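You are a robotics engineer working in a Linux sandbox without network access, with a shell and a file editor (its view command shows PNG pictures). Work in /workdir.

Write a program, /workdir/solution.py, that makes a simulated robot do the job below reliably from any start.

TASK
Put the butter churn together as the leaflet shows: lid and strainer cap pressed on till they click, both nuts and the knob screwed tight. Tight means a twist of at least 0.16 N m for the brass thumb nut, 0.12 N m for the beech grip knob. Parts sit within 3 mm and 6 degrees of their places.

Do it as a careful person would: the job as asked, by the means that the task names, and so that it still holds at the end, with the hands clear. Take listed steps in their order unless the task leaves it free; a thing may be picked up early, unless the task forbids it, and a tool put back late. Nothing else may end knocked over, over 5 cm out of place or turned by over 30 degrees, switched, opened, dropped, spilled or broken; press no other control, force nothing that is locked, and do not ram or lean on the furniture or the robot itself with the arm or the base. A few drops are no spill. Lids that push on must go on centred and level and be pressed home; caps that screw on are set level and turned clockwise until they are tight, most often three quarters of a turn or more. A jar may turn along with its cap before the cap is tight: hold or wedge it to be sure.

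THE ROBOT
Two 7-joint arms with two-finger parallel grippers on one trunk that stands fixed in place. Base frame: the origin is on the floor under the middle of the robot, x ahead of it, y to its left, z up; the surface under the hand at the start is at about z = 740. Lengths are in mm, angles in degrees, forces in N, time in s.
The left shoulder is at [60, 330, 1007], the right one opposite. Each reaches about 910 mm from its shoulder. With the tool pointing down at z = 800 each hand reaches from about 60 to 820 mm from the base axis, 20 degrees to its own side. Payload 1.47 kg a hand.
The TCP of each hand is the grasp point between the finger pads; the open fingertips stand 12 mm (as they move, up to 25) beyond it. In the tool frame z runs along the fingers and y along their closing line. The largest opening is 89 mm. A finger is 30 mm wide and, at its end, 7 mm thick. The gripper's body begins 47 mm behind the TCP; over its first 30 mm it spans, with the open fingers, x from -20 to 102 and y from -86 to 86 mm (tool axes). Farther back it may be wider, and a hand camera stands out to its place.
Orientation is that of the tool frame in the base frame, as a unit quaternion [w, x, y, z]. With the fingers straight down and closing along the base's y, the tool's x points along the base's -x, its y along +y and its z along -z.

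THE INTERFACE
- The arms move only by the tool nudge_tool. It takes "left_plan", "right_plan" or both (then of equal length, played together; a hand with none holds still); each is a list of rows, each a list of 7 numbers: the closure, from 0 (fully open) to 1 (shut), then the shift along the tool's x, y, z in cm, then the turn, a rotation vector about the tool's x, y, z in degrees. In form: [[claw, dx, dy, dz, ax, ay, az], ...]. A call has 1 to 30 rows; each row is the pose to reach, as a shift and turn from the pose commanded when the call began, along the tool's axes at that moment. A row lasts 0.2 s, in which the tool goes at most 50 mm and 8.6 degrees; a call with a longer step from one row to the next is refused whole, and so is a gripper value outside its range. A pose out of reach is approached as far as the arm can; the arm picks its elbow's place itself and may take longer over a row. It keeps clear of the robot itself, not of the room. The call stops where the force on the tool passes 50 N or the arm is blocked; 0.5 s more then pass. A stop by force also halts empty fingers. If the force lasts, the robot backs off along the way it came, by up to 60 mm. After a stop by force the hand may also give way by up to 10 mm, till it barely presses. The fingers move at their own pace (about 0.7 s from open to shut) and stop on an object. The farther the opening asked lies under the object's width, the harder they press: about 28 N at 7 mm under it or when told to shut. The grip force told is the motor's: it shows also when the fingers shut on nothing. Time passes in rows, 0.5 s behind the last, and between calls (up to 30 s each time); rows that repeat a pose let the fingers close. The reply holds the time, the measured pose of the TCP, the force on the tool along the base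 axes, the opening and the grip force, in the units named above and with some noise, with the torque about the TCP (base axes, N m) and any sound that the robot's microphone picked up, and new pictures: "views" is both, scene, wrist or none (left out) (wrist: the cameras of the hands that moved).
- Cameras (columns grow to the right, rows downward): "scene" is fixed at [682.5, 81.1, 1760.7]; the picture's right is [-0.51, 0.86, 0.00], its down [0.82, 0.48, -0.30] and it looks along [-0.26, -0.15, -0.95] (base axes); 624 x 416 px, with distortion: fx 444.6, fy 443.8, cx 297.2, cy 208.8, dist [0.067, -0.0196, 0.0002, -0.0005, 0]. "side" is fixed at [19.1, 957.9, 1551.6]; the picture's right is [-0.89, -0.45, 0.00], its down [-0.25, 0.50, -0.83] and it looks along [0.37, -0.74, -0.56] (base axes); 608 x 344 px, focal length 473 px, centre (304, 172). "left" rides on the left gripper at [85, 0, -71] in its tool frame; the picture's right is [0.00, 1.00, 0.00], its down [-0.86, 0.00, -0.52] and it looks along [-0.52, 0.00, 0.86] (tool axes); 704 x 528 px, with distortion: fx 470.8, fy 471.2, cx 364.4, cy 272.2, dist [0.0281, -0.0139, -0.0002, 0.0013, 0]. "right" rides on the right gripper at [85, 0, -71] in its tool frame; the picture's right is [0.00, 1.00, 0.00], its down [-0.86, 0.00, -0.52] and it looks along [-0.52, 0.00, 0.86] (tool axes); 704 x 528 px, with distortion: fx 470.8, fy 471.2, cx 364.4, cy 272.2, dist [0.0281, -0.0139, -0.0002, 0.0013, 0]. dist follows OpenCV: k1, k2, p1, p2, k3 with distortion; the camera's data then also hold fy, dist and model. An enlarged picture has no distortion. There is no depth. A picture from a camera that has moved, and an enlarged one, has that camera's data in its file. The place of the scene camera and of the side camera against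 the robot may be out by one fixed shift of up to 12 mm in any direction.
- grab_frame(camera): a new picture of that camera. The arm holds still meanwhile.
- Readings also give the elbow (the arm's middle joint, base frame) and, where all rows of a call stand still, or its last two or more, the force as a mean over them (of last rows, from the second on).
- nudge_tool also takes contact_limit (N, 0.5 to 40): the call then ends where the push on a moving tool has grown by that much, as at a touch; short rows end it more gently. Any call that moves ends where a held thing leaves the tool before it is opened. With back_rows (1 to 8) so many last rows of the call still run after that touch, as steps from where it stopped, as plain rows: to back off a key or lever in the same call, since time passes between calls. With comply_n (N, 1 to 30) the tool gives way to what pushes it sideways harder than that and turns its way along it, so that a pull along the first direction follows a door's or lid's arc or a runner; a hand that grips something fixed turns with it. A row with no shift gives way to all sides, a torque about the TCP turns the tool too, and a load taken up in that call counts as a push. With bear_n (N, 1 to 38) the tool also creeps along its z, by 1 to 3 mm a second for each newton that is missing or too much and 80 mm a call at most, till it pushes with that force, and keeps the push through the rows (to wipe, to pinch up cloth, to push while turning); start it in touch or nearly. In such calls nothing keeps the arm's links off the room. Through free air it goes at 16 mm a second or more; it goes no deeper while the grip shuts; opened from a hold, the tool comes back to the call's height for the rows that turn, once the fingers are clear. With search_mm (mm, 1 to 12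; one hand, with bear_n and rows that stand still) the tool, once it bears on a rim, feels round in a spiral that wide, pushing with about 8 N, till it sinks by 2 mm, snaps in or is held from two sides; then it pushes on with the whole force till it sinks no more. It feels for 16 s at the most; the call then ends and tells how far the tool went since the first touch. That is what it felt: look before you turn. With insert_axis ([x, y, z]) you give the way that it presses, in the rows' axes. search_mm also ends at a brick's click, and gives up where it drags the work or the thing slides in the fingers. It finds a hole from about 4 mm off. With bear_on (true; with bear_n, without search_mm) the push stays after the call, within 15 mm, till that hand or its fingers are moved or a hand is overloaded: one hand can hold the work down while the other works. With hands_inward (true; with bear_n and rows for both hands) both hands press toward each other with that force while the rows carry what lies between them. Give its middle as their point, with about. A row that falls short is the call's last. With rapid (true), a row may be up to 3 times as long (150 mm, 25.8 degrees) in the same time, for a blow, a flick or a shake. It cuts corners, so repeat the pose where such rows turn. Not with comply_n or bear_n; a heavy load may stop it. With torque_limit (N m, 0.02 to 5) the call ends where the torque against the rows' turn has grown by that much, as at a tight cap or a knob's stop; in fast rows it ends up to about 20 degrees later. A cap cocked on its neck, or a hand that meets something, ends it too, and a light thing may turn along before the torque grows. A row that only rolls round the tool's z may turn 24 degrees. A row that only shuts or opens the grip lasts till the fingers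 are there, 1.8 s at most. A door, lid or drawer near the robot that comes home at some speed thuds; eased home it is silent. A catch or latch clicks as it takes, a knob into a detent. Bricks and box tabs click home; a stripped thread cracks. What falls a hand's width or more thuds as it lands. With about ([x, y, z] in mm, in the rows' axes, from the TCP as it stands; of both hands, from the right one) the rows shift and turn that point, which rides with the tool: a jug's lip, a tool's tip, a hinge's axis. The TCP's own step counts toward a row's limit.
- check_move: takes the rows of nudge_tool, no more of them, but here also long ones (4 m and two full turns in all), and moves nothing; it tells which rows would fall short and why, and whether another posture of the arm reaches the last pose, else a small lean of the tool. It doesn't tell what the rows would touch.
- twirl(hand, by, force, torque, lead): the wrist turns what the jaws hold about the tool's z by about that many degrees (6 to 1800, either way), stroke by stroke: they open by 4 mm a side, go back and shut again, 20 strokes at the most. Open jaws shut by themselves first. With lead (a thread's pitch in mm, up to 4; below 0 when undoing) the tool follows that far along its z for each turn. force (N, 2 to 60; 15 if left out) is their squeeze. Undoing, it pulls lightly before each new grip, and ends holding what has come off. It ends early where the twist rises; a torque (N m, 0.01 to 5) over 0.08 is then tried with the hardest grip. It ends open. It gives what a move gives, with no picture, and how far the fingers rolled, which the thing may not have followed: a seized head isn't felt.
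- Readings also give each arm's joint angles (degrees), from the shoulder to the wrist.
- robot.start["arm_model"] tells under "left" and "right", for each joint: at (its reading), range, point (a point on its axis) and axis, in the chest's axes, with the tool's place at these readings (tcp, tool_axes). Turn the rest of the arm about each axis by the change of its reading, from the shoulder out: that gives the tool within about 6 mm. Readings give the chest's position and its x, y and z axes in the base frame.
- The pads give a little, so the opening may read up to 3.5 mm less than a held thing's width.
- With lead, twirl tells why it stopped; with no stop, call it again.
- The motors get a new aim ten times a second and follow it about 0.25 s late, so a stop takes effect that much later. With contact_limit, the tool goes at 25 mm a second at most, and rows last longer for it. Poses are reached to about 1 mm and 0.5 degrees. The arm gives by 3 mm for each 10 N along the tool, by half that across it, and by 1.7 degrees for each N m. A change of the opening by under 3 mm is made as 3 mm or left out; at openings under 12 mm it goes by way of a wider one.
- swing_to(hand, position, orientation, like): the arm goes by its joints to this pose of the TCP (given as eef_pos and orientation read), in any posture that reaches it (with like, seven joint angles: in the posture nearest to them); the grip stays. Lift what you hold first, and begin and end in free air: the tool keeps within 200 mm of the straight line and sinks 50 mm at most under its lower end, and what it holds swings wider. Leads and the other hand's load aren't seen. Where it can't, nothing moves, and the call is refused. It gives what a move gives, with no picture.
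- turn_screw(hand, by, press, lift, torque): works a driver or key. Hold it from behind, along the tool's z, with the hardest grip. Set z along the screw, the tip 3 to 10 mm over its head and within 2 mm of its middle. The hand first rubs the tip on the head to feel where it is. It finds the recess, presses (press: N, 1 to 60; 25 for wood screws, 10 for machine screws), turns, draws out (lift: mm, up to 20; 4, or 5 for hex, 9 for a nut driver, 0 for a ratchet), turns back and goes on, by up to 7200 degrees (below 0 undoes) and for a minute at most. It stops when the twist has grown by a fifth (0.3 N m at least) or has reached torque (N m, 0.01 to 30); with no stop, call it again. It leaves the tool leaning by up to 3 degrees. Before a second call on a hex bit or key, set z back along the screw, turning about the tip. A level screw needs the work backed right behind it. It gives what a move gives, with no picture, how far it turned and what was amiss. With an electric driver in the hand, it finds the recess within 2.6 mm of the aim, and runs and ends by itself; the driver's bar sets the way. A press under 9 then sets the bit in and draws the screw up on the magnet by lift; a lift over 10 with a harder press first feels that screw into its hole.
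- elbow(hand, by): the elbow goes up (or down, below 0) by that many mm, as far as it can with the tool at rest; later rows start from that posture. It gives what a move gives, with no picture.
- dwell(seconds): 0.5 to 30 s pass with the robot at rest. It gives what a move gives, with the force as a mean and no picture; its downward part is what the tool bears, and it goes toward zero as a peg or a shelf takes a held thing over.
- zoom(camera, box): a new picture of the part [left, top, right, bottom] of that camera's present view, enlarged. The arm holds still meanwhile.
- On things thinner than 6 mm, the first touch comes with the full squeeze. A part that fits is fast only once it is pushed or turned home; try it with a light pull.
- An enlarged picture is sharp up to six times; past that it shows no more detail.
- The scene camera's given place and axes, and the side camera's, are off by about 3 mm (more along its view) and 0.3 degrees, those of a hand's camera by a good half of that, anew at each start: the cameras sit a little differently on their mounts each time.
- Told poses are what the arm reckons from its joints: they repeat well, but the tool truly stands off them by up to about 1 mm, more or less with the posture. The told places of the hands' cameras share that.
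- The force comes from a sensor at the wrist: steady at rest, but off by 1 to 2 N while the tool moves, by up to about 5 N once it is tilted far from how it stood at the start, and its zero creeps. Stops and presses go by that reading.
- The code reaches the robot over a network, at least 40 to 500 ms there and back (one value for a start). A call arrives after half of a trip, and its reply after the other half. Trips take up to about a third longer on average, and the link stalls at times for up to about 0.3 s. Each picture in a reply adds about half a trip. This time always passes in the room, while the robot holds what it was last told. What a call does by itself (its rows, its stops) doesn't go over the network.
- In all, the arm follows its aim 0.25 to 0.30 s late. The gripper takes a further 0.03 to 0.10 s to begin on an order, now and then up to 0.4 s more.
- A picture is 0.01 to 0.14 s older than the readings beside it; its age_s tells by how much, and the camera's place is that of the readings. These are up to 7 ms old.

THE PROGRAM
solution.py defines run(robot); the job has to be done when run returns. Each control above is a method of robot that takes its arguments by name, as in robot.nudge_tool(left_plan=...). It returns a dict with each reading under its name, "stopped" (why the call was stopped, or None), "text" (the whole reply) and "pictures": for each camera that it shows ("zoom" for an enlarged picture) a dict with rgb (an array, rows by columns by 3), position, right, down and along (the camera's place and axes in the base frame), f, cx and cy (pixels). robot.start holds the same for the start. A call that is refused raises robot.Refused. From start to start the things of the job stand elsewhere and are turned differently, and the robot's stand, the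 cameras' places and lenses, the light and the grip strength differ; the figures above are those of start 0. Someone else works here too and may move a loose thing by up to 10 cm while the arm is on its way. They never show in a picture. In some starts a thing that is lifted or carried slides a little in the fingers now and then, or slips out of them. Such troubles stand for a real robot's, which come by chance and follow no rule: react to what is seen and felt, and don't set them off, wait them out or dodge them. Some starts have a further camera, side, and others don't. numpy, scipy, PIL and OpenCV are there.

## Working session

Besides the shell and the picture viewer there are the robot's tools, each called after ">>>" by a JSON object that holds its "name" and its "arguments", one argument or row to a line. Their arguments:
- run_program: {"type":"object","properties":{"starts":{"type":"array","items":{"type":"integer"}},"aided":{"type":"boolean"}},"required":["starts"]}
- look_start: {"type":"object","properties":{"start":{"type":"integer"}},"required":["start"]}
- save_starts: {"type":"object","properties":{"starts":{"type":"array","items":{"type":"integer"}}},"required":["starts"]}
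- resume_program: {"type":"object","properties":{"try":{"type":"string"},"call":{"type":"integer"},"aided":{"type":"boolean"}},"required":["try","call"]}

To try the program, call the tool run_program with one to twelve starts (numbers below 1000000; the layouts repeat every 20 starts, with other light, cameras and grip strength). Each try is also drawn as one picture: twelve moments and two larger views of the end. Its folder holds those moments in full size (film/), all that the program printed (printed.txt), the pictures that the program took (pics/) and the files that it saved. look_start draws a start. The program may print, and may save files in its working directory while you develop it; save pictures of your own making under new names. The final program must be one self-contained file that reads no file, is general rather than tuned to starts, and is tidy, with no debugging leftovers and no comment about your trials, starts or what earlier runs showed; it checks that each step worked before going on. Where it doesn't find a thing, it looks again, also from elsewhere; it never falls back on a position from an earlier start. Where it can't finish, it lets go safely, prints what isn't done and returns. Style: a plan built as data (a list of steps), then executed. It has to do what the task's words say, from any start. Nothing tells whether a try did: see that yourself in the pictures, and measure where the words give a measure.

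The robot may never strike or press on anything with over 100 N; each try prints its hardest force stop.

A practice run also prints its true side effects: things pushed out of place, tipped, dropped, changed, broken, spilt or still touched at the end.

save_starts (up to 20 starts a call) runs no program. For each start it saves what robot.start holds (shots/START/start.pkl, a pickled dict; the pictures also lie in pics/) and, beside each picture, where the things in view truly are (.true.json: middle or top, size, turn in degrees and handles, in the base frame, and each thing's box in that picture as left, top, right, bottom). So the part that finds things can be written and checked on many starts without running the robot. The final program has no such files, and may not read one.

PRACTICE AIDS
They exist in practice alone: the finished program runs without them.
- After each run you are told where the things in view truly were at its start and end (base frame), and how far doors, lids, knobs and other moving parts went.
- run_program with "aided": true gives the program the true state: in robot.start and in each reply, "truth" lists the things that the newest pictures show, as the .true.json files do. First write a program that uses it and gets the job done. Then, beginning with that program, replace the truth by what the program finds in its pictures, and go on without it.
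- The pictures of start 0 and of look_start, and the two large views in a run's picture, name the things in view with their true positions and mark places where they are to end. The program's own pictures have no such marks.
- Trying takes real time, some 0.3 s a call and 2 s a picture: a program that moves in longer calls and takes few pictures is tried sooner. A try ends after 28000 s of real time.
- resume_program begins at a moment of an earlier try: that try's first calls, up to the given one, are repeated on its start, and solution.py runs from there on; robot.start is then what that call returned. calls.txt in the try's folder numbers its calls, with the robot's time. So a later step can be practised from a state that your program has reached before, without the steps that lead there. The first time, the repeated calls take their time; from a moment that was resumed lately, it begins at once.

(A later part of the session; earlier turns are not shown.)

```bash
        hand.carry_height = min(TRAVEL, tallest + 25 + norm(apply(hand.grip, part.shape.corners), axis=1).max())
        hand.rise()

    def check_grip(self, hand):
        """Looks at the held part, which may have slid between the pads."""
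        part = hand.load
        if hand.lost_load:
            raise Trouble(f'the {part.name} slipped out of the fingers')
        view = hand.close_up(part.shape, hand.pose @ hand.grip, 10)
        pose, fingers = hand.pose @ hand.grip, hand.in_the_way()[:1]
        pads = hand.pose @ frame(z=tip_reach(hand.opening) - 8) @ turned('y', -hand.stance[4])
        spin = 12 if part.shape is PINION else 0
        poses = [moved(pose, pads, (0, 0, 0, 0, tilt, 0)) @ frame(yaw=yaw)
                 for tilt in range(-18, 19, 3) for yaw in range(-spin, spin + 1, 3)]
        guesses = search(part.shape, view, poses, grid(0, 0, 14, step=0.5), 0.7, fingers)
        kept, score = fit(part.shape, pose, [view], (0.3, 0.3, 0.5, 0.3, 0.4, 0.3), fingers, pads, 1)
        slid = [fit(part.shape, guess, [view], (0.4, 0.3, 2, 0.3, 1.5, 0.3 + spin / 6), fingers, pads, 1.5)
                for guess in guesses]
        seen = best_fit(part.shape, [(kept, score + 0.06), *slid])
        if seen is None:
            raise Trouble(f'the {part.name} cannot be made out in the fingers')
        if norm(apply(seen, part.shape.corners) - apply(pose, part.shape.corners), axis=1).max() > 1:
            hand.grip = inverse(hand.pose) @ seen

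    def free_spot(self, hand):
        """The stance that lays the held part on the table, close by, where it is easy to take."""
        part = hand.load
        spots = grid(140, 200, 0, step=20) + (520, 200 * hand.outward, TABLE)
        yaws = {yaw: abs(carry_stance(hand, frame(yaw=yaw) @ part.posture.pose)[3] - hand.easy_yaw) for yaw in AROUND}
        places = sorted(((*spot, yaw) for spot in spots for yaw in yaws),
                        key=lambda place: math.dist(place[:2], part.pose[:2, 3]) + 2 * yaws[place[3]])
        own = np.vstack([apply(hand.grip, part.shape.corners), hand_points(hand.grasp.opening)])
        for place in (frame(*place) for place in places):
            stance = carry_stance(hand, place @ part.posture.pose) + (0, 0, 0, 0, hand.grasp.turn)
            stance[2] += TABLE - apply(tool_pose(stance), own)[:, 2].min()
            if hand.reaches(raised(stance, 100)) and self.room(apply(tool_pose(stance), own)) == SURE_ROOM:
                grasp, way, room = self.choose_grasp(hand, part, place)
                if grasp is part.posture.grasps[0] and way[1] == grasp.leans[0] and room > 14:
                    return stance
        raise Trouble(f'there is no free spot for the {part.name}')

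    def set_down(self, hand):
        """Lays the held part on the table; the dasher, which cannot stand there, goes in the jar."""
        part = hand.load
        if part.shape is DASHER:
            stance, height = carry_stance(hand, self.seat_pose(part)), 150
        else:
            stance, height = self.free_spot(hand), 30
        hand.travel(raised(stance, height))
        hand.touches(raised(stance, -12), pace=2.5)
        hand.release()
        part.lose()

    # Putting on

    def look_at(self, hand, name):
        base = self.parts[name]
        seen = self.sight(hand, base, base.pose, (8, 8, 0), 8, (3, 3, 1, 0, 0, 3))
        if seen is None:
            raise Trouble(f'the {name} is not where it was')
        self.relocate(base, frame(*seen[:3, 3], yaw_of(seen)))

    def seat_stance(self, hand, part, yaw):
        return carry_stance(hand, self.seat_pose(part) @ frame(yaw=yaw))

    def lower_onto(self, hand, part):
        """Brings the held part down onto its seat. Tells whether it went on."""
        seat = part.seat
        yaws = np.arange(0, 360, part.shape.period or 15)
        stances = [self.seat_stance(hand, part, yaw) for yaw in yaws]
        best, _ = self.roomiest(hand, [raised(stance, seat.loose) for stance in stances],
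                                hand.grasp.width + 9, seat.yaw)
        if best is None:
            raise Trouble(f'the seat of the {part.name} is out of reach')
        yaw = min(zip(yaws, stances), key=lambda pair: abs(pair[1][3] - best[3]))[0]
        hand.travel(raised(self.seat_stance(hand, part, yaw), seat.entry) + (*seat.peek, 0, 0))
        self.check_grip(hand)
        self.look_at(hand, seat.base)
        goal = self.seat_stance(hand, part, yaw)
        hand.move(raised(goal, seat.entry + max(seat.peek[2] - 15, 20)), pace=20)
        bears = hand.touches(raised(goal, seat.entry + 6)) or hand.touches(raised(goal, -6), pace=1.5)
        self.check_grip(hand)
        height, aside = self.miss(hand)
        if seat.loose < height < seat.entry + 3 and aside < 2:
            down = hand.pose[:3, :3].T @ (0, 0, -1)
            hand.play([[0] * 6] * 2, bear_n=8, search_mm=3, insert_axis=down.tolist())
            height, aside = self.miss(hand)
        if bears and height < seat.loose and aside < 4:
            return True
        hand.move(raised(hand.stance, max(seat.entry - height, 0) + 25), pace=6)
        return False

    def miss(self, hand):
        """How far the held part is above its seat, and beside it."""
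        offset = (hand.pose @ hand.grip - self.seat_pose(hand.load))[:3, 3]
        return offset[2], norm(offset[:2])

    def inspect(self, hand, part, height):
        """Sees that the part sits on its seat, at most this height above it."""
        self.look_at(hand, part.seat.base)
        part.pose = self.sight_on_seat(hand, part, height)
        if part.pose is None or not self.sits(part, height, 3.5):
            part.lose()
            raise Trouble(f'the {part.name} is not seen to sit right')

    # Screwing

    def hold_churn(self, hand):
        """Grips the lid, so that the churn does not turn along with a screw."""
        at, lean, opening, width = HOLDS[hand.side]
        lid, hold = self.parts['lid'], frame(*at) @ turned('y', lean) @ DOWN @ frame(z=-tip_reach(width))
        hand.closure = 1 - opening / FULL_OPENING
        hand.travel(withdrawn(stance_of(lid.pose @ hold, hand.easy_yaw), 80))
        self.look_at(hand, 'lid')
        stance = stance_of(lid.pose @ hold, hand.easy_yaw)
        hand.move(withdrawn(stance, 60), pace=10)
        hand.approach(stance)
        hand.set_opening(0)
        if abs(hand.opening - width) > 3:
            raise Trouble(f'the {hand.side} hand has no hold of the lid')

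    def slow_stroke(self, hand, stance, width, enough):
        """Turns on through 48 degrees with the hardest grip. Gives the greatest twist that was felt."""
        hand.approach(stance + (0, 0, 0, 24, 0))
        hand.play([[0] * 6] * 3)
        free, peak = hand.reading('wrist_torque')[2], 0.0
        hand.set_opening(0)
        for _ in range(16):
            hand.play([[0] * 5 + [3]] * 3)
            peak = max(peak, hand.reading('wrist_torque')[2] - free)
            if peak > enough:
                break
        hand.set_opening(width + 7)
        return peak

    def tighten(self, hand, stance, screw):
        """Takes the part deeper and draws it tight. Gives the greatest twist that was felt."""
        hand.move(stance + (0, 0, 0, 24, 0))
        peak, enough = 0.0, screw.twist + 0.06
        for _ in range(4):
            peak = max(peak, self.slow_stroke(hand, raised(stance, -screw.deeper), screw.width, enough))
            if not screw.twist / 2 < peak < enough:
                break
        hand.move(stance, pace=2)
        return peak

    def run_down(self, hand, stance, screw):
        """Turns the part down its stud, stroke by stroke. Tells whether it got tight."""
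        for stroke in range(14):
            hand.twist(-ROLL_LIMIT - hand.roll, 23)
            hand.set_opening(screw.width - 4)
            stiff = hand.twist(2 * ROLL_LIMIT, 15, torque_limit=0.1)
            hand.set_opening(screw.width + 7)
            if (stiff or stroke > 9) and self.tighten(hand, stance, screw) > screw.twist:
                return True
        return False

    # Steps of the plan

    def survey(self, side):
        hand = self.hands[side]
        hand.set_opening(FULL_OPENING)
        for lookout in LOOKOUTS:
            hand.look_out(lookout)
            if hand.calibrate():
                break
        else:
            raise Trouble(f'the {side} camera does not make out its fingers')
        for part in self.find(hand, [part for part in self.parts.values() if part.side == side and part.pose is None]):
            if part.seat or part.shape is JAR:
                raise Trouble(f'the {part.name} is not found')

    def put_on(self, name):
        part = self.parts[name]
        hand = self.hands[part.side]
        for _ in range(6):
            if hand.load:
                self.set_down(hand)
            if part.pose is None:
                self.take_stock(hand)
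            if part.mounted:
                break
            self.take(hand, part)
            if hand.grasp.mounts:
                if not any(self.lower_onto(hand, part) for _ in range(2)):
                    raise Trouble(f'the {name} does not go onto its seat')
                part.pose, part.mounted = hand.pose @ hand.grip, True
                hand.release()
                break
        else:
            raise Trouble(f'the {name} does not get upright')
        self.inspect(hand, part, part.seat.loose)

    def press_home(self, name, opening, height, yaw):
        """Presses on the part's middle with the fingertips till it clicks."""
        part = self.parts[name]
        hand = self.hands[part.side]
        if not part.mounted:
            self.put_on(name)
        point = apply(self.seat_pose(part), (0, 0, height + tip_reach(opening)))
        stance = np.array([*point, yaw_of(self.parts['lid'].pose) + yaw, 0])
        hand.closure = 1 - opening / FULL_OPENING
        hand.travel(raised(stance, 60))
        hand.approach(raised(stance, 12))
        free = hand.reading('ft_force')[2]
        if not hand.touches(raised(stance, -4), pace=1.5):
            raise Trouble(f'the {name} is not under the fingers')
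        while hand.clicks == part.clicks and hand.reading('ft_force')[2] - free < 44:
            if hand.play([[0, 0, 1.5, 0, 0, 0]] * 2) or hand.stance[2] < stance[2] - 6:
                break
        hand.back_off(60)
        if hand.clicks == part.clicks:
            raise Trouble(f'the {name} did not click')
        self.inspect(hand, part, 0)

    def screw_tight(self, name, screw):
        part = self.parts[name]
        hand = self.hands[part.side]
        holder = self.other_hand(hand)
        if not part.mounted:
            self.put_on(name)
        hand.park()
        self.hold_churn(holder)
        stance = np.array([*self.seat_pose(part)[:3, 3], part.seat.yaw + 90 + yaw_of(self.parts['lid'].pose), 0])
        hand.closure = 1 - (screw.width + 20) / FULL_OPENING
        hand.travel(raised(stance, part.shape.corners[:, 2].max() + 70))
        self.inspect(hand, part, part.seat.loose)
        stance[:3] = *part.pose[:2, 3], self.seat_pose(part)[2, 3] + screw.height + tip_reach(screw.width)
        hand.closure = 1 - (screw.width + 7) / FULL_OPENING
        hand.move(raised(stance, 30), pace=10)
        hand.approach(stance)
        tight = self.run_down(hand, stance, screw)
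        hand.move(raised(stance, 45), pace=10)
        holder.set_opening(holder.opening + 15)
        holder.back_off(80)
        if not tight:
            raise Trouble(f'the {name} did not get tight')
        self.inspect(hand, part, 0)

    # Carrying the plan out

    def come_clear(self):
        """Lifts both hands out of the work; only a load stays in the fingers."""
        for hand in self.hands.values():
            if hand.lost_load:
                hand.load.lose()
                hand.load = None
            if not hand.load and hand.stance[2] < TRAVEL - 30:
                hand.set_opening(hand.opening + 9)
                hand.back_off(40)
            hand.rise()

    def carry_out(self, action, subject, *details):
        """Does one step of the plan, anew after each trouble. Tells whether it is done."""
        hand = self.hands[subject if subject in self.hands else self.parts[subject].side]
        for attempt in range(5):
            try:
                if attempt:
                    self.come_clear()
                self.other_hand(hand).park()
                if hand.elbow_out and not hand.load:
                    hand.park()
                if attempt and subject in self.parts:
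                    self.take_stock(hand)
                action(self, subject, *details)
                return True
            except Trouble as trouble:
                print(f'Trouble: {trouble}.')
        return False

    def finish(self):
        """Lays down what is still held, and takes both hands away."""
        for _ in range(3):
            try:
                self.come_clear()
                for hand in self.hands.values():
                    if hand.load:
                        self.set_down(hand)
                    hand.park()
                return
            except Trouble as trouble:
                print(f'Trouble: {trouble}.')


@dataclass(frozen=True)
class Screw:
    width: float
    height: float  # of the fingertips above the seat, where they turn clear of everything
    deeper: float  # by so much they may go down for a short stroke
    twist: float  # N m


THUMB_NUT, GRIP_KNOB = Screw(22.6, 11.3, 6.5, 0.16), Screw(29.6, 41, 0, 0.12)

# How each hand holds the lid: fingertips in the lid's frame, lean, opening, width.
HOLDS = {'left': ((-26, 12, 29.6), -45, 20, 6), 'right': ((45, 0, 62), 90, FULL_OPENING, 70.4)}

PLAN = [
    (Job.survey, 'right'),
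    (Job.survey, 'left'),
    (Job.put_on, 'dasher'),
    (Job.put_on, 'lid'),
    (Job.press_home, 'lid', 16, 19.5, 360),
    (Job.put_on, 'washer'),
    (Job.put_on, 'pinion'),
    (Job.put_on, 'crank wheel'),
    (Job.put_on, 'bearing bar'),
    (Job.put_on, 'first nut'),
    (Job.screw_tight, 'first nut', THUMB_NUT),
    (Job.put_on, 'second nut'),
    (Job.screw_tight, 'second nut', THUMB_NUT),
    (Job.put_on, 'strainer cap'),
    (Job.press_home, 'strainer cap', 0, 16, 385),
    (Job.put_on, 'knob'),
    (Job.screw_tight, 'knob', GRIP_KNOB),
]


def run(robot):
    job, steps = Job(robot), list(PLAN)
    while steps and job.carry_out(*steps[0]):
        del steps[0]
    job.finish()
    for action, subject, *_ in steps:
        print(f'Not done: {action.__name__.replace("_", " ")}: {subject}.')
    if not steps:
        print('The churn is put together.')
E
python3 - <<'E'
def sub(path, old, new):
    s=open(path).read(); assert s.count(old)==1,(path,old,s.count(old)); open(path,'w').write(s.replace(old,new))
z='/workdir/src/z_dev.py'
sub(z,"    c=[t for t in _S['truth'] if _N.get(t['name']) is shape]","    shape={id(LYING_PINION):PINION,id(LYING_NUT):NUT,id(UPTURNED_NUT):NUT,id(UPTURNED_CAP):CAP}.get(id(shape),shape)\n    c=[t for t in _S['truth'] if _N.get(t['name']) is shape]")
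sub(z,"at=np.array(part.grasp.at)","at=np.array(hand.grasp.at)")
sub(z,"_wrap(Job,'choose_grasp',lambda s,r,h,p,*a:(p.name,r[0],round(float(r[1]),1)))",'''_cgr=Job.choose_grasp
def _cgr2(self,hand,part,place):
    r=_cgr(self,hand,part,place)
    if part is not hand.load: _log('  choose',part.name,'tilt',part.posture.tilt,'grasp',part.posture.grasps.index(r[0]),r[1],round(float(r[2]),1))
    return r
Job.choose_grasp=_cgr2
_wrap(Job,'free_spot',lambda s,r,h:r)
_rec=recognise
def recognise(shape,*a):
    f=_rec(shape,*a); _S.setdefault('rec',[]).append(max([x[1] for x in f],default=0)); return f
_idf=Bench.identify
def _idf2(self,hand,part,place,*a):
    _S['rec']=[]; r=_idf(self,hand,part,place,*a)
    _log('  found' if r else '  none ',part.name,' '.join('%.2f'%x for x in _S['rec']),_show(part.pose if r else place),_truth(part.shape,place) if r else ''); return r
Bench.identify=_idf2''')
sub(z,"(p.pose,p.mounted,p.clicks) for k,p","(p.pose,p.mounted,p.clicks,p.postures.index(p.posture),p.fallen) for k,p")
sub(z,"        for k,(pose,m,*c) in _STATE['parts'].items(): self.parts[k].pose,self.parts[k].mounted,self.parts[k].clicks=pose,m,(c or [0])[0]",
"        for k,(pose,m,c,*x) in _STATE['parts'].items():\n            p=self.parts[k]; p.pose,p.mounted,p.clicks=pose,m,c\n            if x: p.posture,p.fallen=p.postures[x[0]],x[1]")
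sub(z,"round(h.roll),'F',_S.get('F'),' '.join('%d'%(100*q) for q in _TQ[-40:])))","'F',_S.get('F'),' '.join('%d'%(100*q) for q in _TQ[-24:])))")
E
./build.sh dev; awk 'length>120{print FILENAME": "FNR}' src/[a-y]*.py
```

```text
src/c_models.py: 77
```

```bash
cd /workdir && ls && wc -l src/*.py && cat build.sh
```

```text
__pycache__
ba.json
ba.py
ba_run.py
build.sh
dev.py
lg
lib0.py
mont.py
pics
pk.py
proto0.py
runs
shots
solution.py
src
src_v1
start0
tab.py
tr
vt.py
   52 src/a_head.py
  110 src/b_shape.py
   79 src/c_models.py
  194 src/d_vision.py
  250 src/e_hand.py
  285 src/f_parts.py
  406 src/g_job.py
  106 src/z_dev.py
 1482 total
#!/bin/bash
# usage: build.sh [dev|fast [runs/NNN_startS/state_CCCC.pkl]]
cd /workdir
cat src/[a-y]_*.py > solution.py
if [ -n "$1" ]; then
  if [ "$1" = fast ]; then echo "_FAST=True"; else echo "_FAST=False"; fi >> solution.py
  if [ -n "$2" ]; then python3 -c "print('import pickle as _p; _STATE=_p.loads(%r)'%open('$2','rb').read())"; else echo "_STATE=None"; fi >> solution.py
  cat src/z_dev.py >> solution.py
fi
python3 -m py_compile solution.py
```

```bash
cd /workdir && cat src/a_*.py src/b_*.py
```

```text
"""Puts the butter churn together in the order of its leaflet.

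Parts are found by fitting their outlines to the pictures of the hand cameras. Lengths are
in mm and angles in degrees. A pose is a 4 x 4 matrix; a part's own frame has its origin in
the middle of its foot and z up.
"""
import math
from dataclasses import dataclass

import cv2
import numpy as np
from scipy.spatial import ConvexHull
from scipy.spatial.transform import Rotation

# ---------------------------------------------------------------- poses


def turned(axis, angle):
    pose = np.eye(4)
    pose[:3, :3] = Rotation.from_euler(axis, angle, degrees=True).as_matrix()
    return pose


def frame(x=0.0, y=0.0, z=0.0, yaw=0.0):
    pose = turned('z', yaw)
    pose[:3, 3] = x, y, z
    return pose


def apply(pose, points):
    return np.asarray(points, float) @ pose[:3, :3].T + pose[:3, 3]


def yaw_of(pose):
    return math.degrees(math.atan2(pose[1, 0], pose[0, 0]))


def tilt_of(pose):
    return math.degrees(math.acos(min(1.0, pose[2, 2])))


def turn_of(pose):
    return Rotation.from_matrix(pose[:3, :3]).as_rotvec(degrees=True)


def wrap(angle, period=360.0):
    return (angle + period / 2) % period - period / 2


inverse = np.linalg.inv
norm = np.linalg.norm

# ---------------------------------------------------------------- shapes


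def circle(radius, z, at=(0, 0), sides=48):
    angles = np.arange(sides) * 2 * math.pi / sides
    radius *= 2 / (1 + math.cos(math.pi / sides))
    return np.stack([at[0] + radius * np.cos(angles), at[1] + radius * np.sin(angles),
                     np.full(sides, float(z))], axis=1)


def lathe(*profile, at=(0, 0), sides=32):
    """The corners of a round solid, from (radius, z) pairs."""
    return np.vstack([circle(radius, z, at, sides) for radius, z in profile])


def rectangle(xs, ys, z):
    return np.array([(xs[0], ys[0], z), (xs[1], ys[0], z), (xs[1], ys[1], z), (xs[0], ys[1], z)], float)


def block(xs, ys, zs):
    return np.vstack([rectangle(xs, ys, z) for z in zs])


def square(side, z):
    return rectangle((-side / 2, side / 2), (-side / 2, side / 2), z)


def gear(z, teeth=12, root=9.6, tip=12.45):
    tooth = [(root, -1.62, z), (tip, -0.87, z), (tip, 0.87, z), (root, 1.62, z)]
    return np.vstack([apply(turned('z', k * 360 / teeth), tooth) for k in range(teeth)])


class Shape:
    """Convex solids, seen by their silhouettes, and closed lines drawn on them.

    Cores only hide what lies behind them. The shape looks the same after a turn by period
    about its z (0: after any turn). It is recognised where that share of its outline shows.
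    """

    def __init__(self, solids=(), lines=(), cores=(), period=0, share=0.5, clear=False):
        self.period, self.share, self.clear = period, share, clear
        self.pieces = [*solids, *cores]
        planes, self.firsts, ends, faces, owners = [], [], [], [], []
        for index, corners in enumerate(self.pieces):
            hull = ConvexHull(corners)
            own, face = np.unique(hull.equations.round(5), axis=0, return_inverse=True)
            face = face.ravel() + sum(map(len, planes))
            self.firsts.append(face.min())
            planes.append(own)
            for facet, neighbours in enumerate(hull.neighbors if index < len(solids) else ()):
                for opposite, other in enumerate(neighbours):
                    if face[facet] < face[other]:
                        ends.append(corners[np.delete(hull.simplices[facet], opposite)])
                        faces.append((face[facet], face[other]))
                        owners.append(index)
        for line in lines:
            line = line + (0, 0, 0.1)
            ends += list(np.stack([line, np.roll(line, 1, axis=0)], axis=1))
            faces += [(0, 0)] * len(line)
            owners += [-1] * len(line)
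        self.planes = np.vstack(planes)
        self.ends, self.faces, self.owners = np.array(ends), np.array(faces), np.array(owners)
        self.corners = np.vstack([*self.pieces, *lines])
        self.middle = np.array([0, 0, (self.corners[:, 2].min() + self.corners[:, 2].max()) / 2])

    def distance(self, pose, points, floor=-math.inf):
        """How near the nearest of the points comes, at the least, to the pieces that rise over the floor."""
        heights = apply(inverse(pose), points) @ self.planes[:, :3].T + self.planes[:, 3]
        rising = [apply(pose, corners)[:, 2].max() > floor for corners in self.pieces]
        return np.maximum.reduceat(heights, self.firsts, axis=1)[:, rising].min(initial=math.inf)

    def radius(self, pose):
        """How far the shape spreads from the plumb line through its middle."""
        return norm(((self.corners - self.middle) @ pose[:2, :3].T), axis=1).max()

    def period_at(self, pose):
        """After which turn about the plumb line the shape looks the same."""
        return self.period if abs(pose[2, 2]) > 0.97 else 360

    def hides(self, eye, points, owners=None):
        """Which points lie behind the shape, as seen from the eye (all in its own frame)."""
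        if self.clear or not len(points):
            return np.zeros(len(points), bool)
        slope = (points - eye) @ self.planes[:, :3].T
        along = -(self.planes[:, :3] @ eye + self.planes[:, 3]) / np.where(slope == 0, 1e-9, slope)
        enter = np.maximum.reduceat(np.where(slope < 0, along, -np.inf), self.firsts, axis=1)
        leave = np.minimum.reduceat(np.where(slope < 0, np.inf, along), self.firsts, axis=1)
        hit = (enter < leave + 1e-4) & (enter < 1 + 1e-4) & (leave > 0)
        if owners is not None:
            hit &= np.arange(len(self.firsts)) != owners[:, None]
        return hit.any(axis=1)

    def outline(self, pose, view, count, others=()):
        """Points spread evenly over the visible edges, and the edges' directions there."""
        eye = apply(inverse(pose), view.eye)
        front = self.planes[:, :3] @ eye + self.planes[:, 3] > 0
        shown = (front[self.faces[:, 0]] != front[self.faces[:, 1]]) | (self.owners < 0)
        start, run = self.ends[shown, 0], self.ends[shown, 1] - self.ends[shown, 0]
        length = norm(np.cross(run, start - eye), axis=1) / ((start - eye) ** 2).sum(axis=1)
        marks = (np.arange(count) + 0.5) / count * length.sum()
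        edge = np.searchsorted(length.cumsum(), marks)
        points = start[edge] + run[edge] * (1 - (length.cumsum()[edge] - marks) / length[edge])[:, None]
        seen = ~self.hides(eye, points, self.owners[shown][edge])
        points, run = apply(pose, points[seen]), run[edge][seen] @ pose[:3, :3].T
        for shape, place in others:
            back = inverse(place)
            seen = ~shape.hides(apply(back, view.eye), apply(back, points))
            points, run = points[seen], run[seen]
        return points, run / norm(run, axis=1)[:, None]
```

```bash
cd /workdir && cat src/c_*.py
```

```text
STUDS = ((53.1, -24), (53.1, 24))
KNOB_STUD = (-34, 12)
STRAINER = (-14.1, -35.2)

JAR = Shape(
    [lathe((57.7, 5), (57.7, 112), sides=48)],
    [circle(50.4, 138.2), circle(48, 141.6), circle(54.9, 5.9), circle(10.8, 27.2), circle(5.1, 27.2)],
    [lathe((57.7, 112), (50.4, 142))],
    share=0.2, clear=True)
DASHER = Shape(
    [block((-37.5, 37.5), (-3, 3), (26.5, 92.7)), block((-3, 3), (-37.5, 37.5), (26.5, 92.7)),
     lathe((8.5, 24.6), (8.5, 114), (7.5, 115)), lathe((5, 115), (5, 142.6)),
     np.vstack([square(7.07, 142.6), square(7.07, 160.3), square(3.9, 163.5)])],
    period=90, share=0.3)
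LID = Shape(
    [lathe((53, 0), (53, 14.8), (52, 15.8), sides=64), lathe((13.1, 15.8), (13.1, 19.5)),
     lathe((7.65, 15.8), (7.65, 24), (6.85, 24.8), at=STRAINER),
     lathe((3, 15.8), (3, 28), (2.3, 29), at=KNOB_STUD, sides=16),
     block((40.2, 66), (6.4, 35.2), (59.3, 70.4)), block((40.2, 66), (-35.2, -6.4), (59.3, 70.4)),
     np.vstack([rectangle((40.2, 66), (-35.2, 35.2), 59.3), rectangle((40.2, 66), (-11, 11), 40.2)]),
     *[lathe((3, 70.4), (3, 90.7), (2.3, 91.7), at=stud, sides=16) for stud in STUDS]],
    [circle(5.2, 19.5)],
    [block((37, 54), (-12, 12), (15.8, 40.2))],
    period=360, share=0.35)
WASHER = Shape([lathe((11.52, 0.85), (11.52, 2.76), (10.8, 3.05))], [circle(6.25, 3.05), circle(5.54, 2.3)])
PINION = Shape([], [gear(15.8), square(7.8, 15.8)], [lathe((8.5, 0), (8.5, 15.8))], period=90)
WHEEL = Shape(
    [lathe((40.07, 4.4), (40.07, 9.2), sides=64), lathe((9, 9.2), (9, 24), (7, 26)),
     lathe((5, 26), (5, 54.5)), lathe((6.5, 54.5), (9, 57.4), (9, 66.2)),
     np.vstack([block((0, 0), (-8.2, 8.2), (60.1, 64.3)), block((52, 52), (-7.1, 7.1), (60.1, 64.3))]),
     lathe((7.1, 60.1), (6.9, 65.6), (11.4, 93), (11.3, 100.4), (11, 107.4), at=(52, 0))],
    [circle(30.8, 9.2)],
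    period=360, share=0.4)
BAR = Shape(
    [block((-13, 13), (-35, 35), (0.7, 10)), lathe((6, 10), (6, 17.3), (4.2, 19.2))],
    [circle(3.65, 10, (0, -24), 24), circle(3.65, 10, (0, 24), 24)],
    period=180)
NUT = Shape([], [circle(10.5, 17.3), circle(3.32, 17.3, sides=24)],
            [lathe((8.3, 0), (8.3, 5)), lathe((11.2, 5), (11.2, 16))])
CAP = Shape([lathe((11.53, 0), (11.53, 14.8), (11.25, 15.7))])
KNOB = Shape([lathe((9.24, 21), (14.95, 35.8), (14.95, 47.6), (13.6, 50.5), (6, 55)), lathe((9, 0), (9.2, 21))])
LYING_PINION = Shape([lathe((12.2, 0), (12.2, 15.8))])
LYING_NUT = Shape([lathe((8.3, 0), (8.3, 5)), lathe((10.5, 5), (11.3, 6), (11.3, 16.3), (10.5, 17.3))])
UPTURNED_NUT = Shape([], [circle(7.8, -0.2), circle(3.9, -0.2, sides=24), circle(10.6, 4.8)], NUT.pieces)
UPTURNED_CAP = Shape(CAP.pieces, [circle(8.3, -0.2)])
BLOCK = Shape([block((-39.7, 39.7), (-39.7, 39.7), (0.5, 25.7))], period=90, share=0.4)
REST = Shape([block((-24.8, 24.8), (-19.8, 19.8), (0.5, 5.7)), block((-3.8, 3.8), (-19.8, 19.8), (5.7, 13.7))],
             period=180, share=0.4)
LEAFLET = Shape([np.vstack([rectangle((-210, 210), (-96, 96), 0), rectangle((-210, 210), (30, 32), 265)])],
                [rectangle((-210, 210), (-96, -96), 0)], period=360, share=0.2)


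def tip_reach(opening):
    """How far the fingertips stand beyond the TCP."""
    return float(np.interp(opening, [8, 16, 26, 36, 50, 70, 88.8], [25, 25.1, 24.9, 24.2, 22.7, 18.5, 12.2]))


def finger_shape(opening):
    """Both fingers at this opening, in the tool's frame."""
    tip, solids, cores = tip_reach(opening) + 0.4, [], []
    for side in (-1, 1):
        face, plate, back = (side * (opening / 2 + depth) for depth in (-0.26, 3.17, 9.1))
        solids.append(np.vstack([block((-13.6, 13.6), (plate, back), (tip - 32, tip)),
                                 block((-13.45, 13.45), (face, face), (tip - 32, tip - 2.55))]))
        cores += [block((-14, 14), (plate, back + 3 * side), (tip - 32, tip - 11.5)),
                  block((-15, 15), (face - side, back + 12 * side), (tip - 70, tip - 31))]
    return Shape(solids, cores=cores, period=360, share=0.5)


def hand_points(opening):
    """Points that fill the room which the hand needs as it comes in along its fingers."""
    tip, points = tip_reach(opening), []
    for xs, across, zs, step in (((-14, 14), opening / 2 + 12, (tip - 40, tip), 6),
                                 ((-20, 20), opening / 2 + 24, (-36, tip - 40), 10), ((-22, 22), 65, (-200, -36), 14),
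                                 ((20, 102), 26, (-200, -48), 14), ((-48, 48), 48, (-200, -80), 14)):
        marks = [np.linspace(low, high, math.ceil((high - low) / step) + 1) for low, high in (xs, (-across, across), zs)]
        points.append(np.stack(np.meshgrid(*marks), axis=-1).reshape(-1, 3))
    return np.vstack(points)
```

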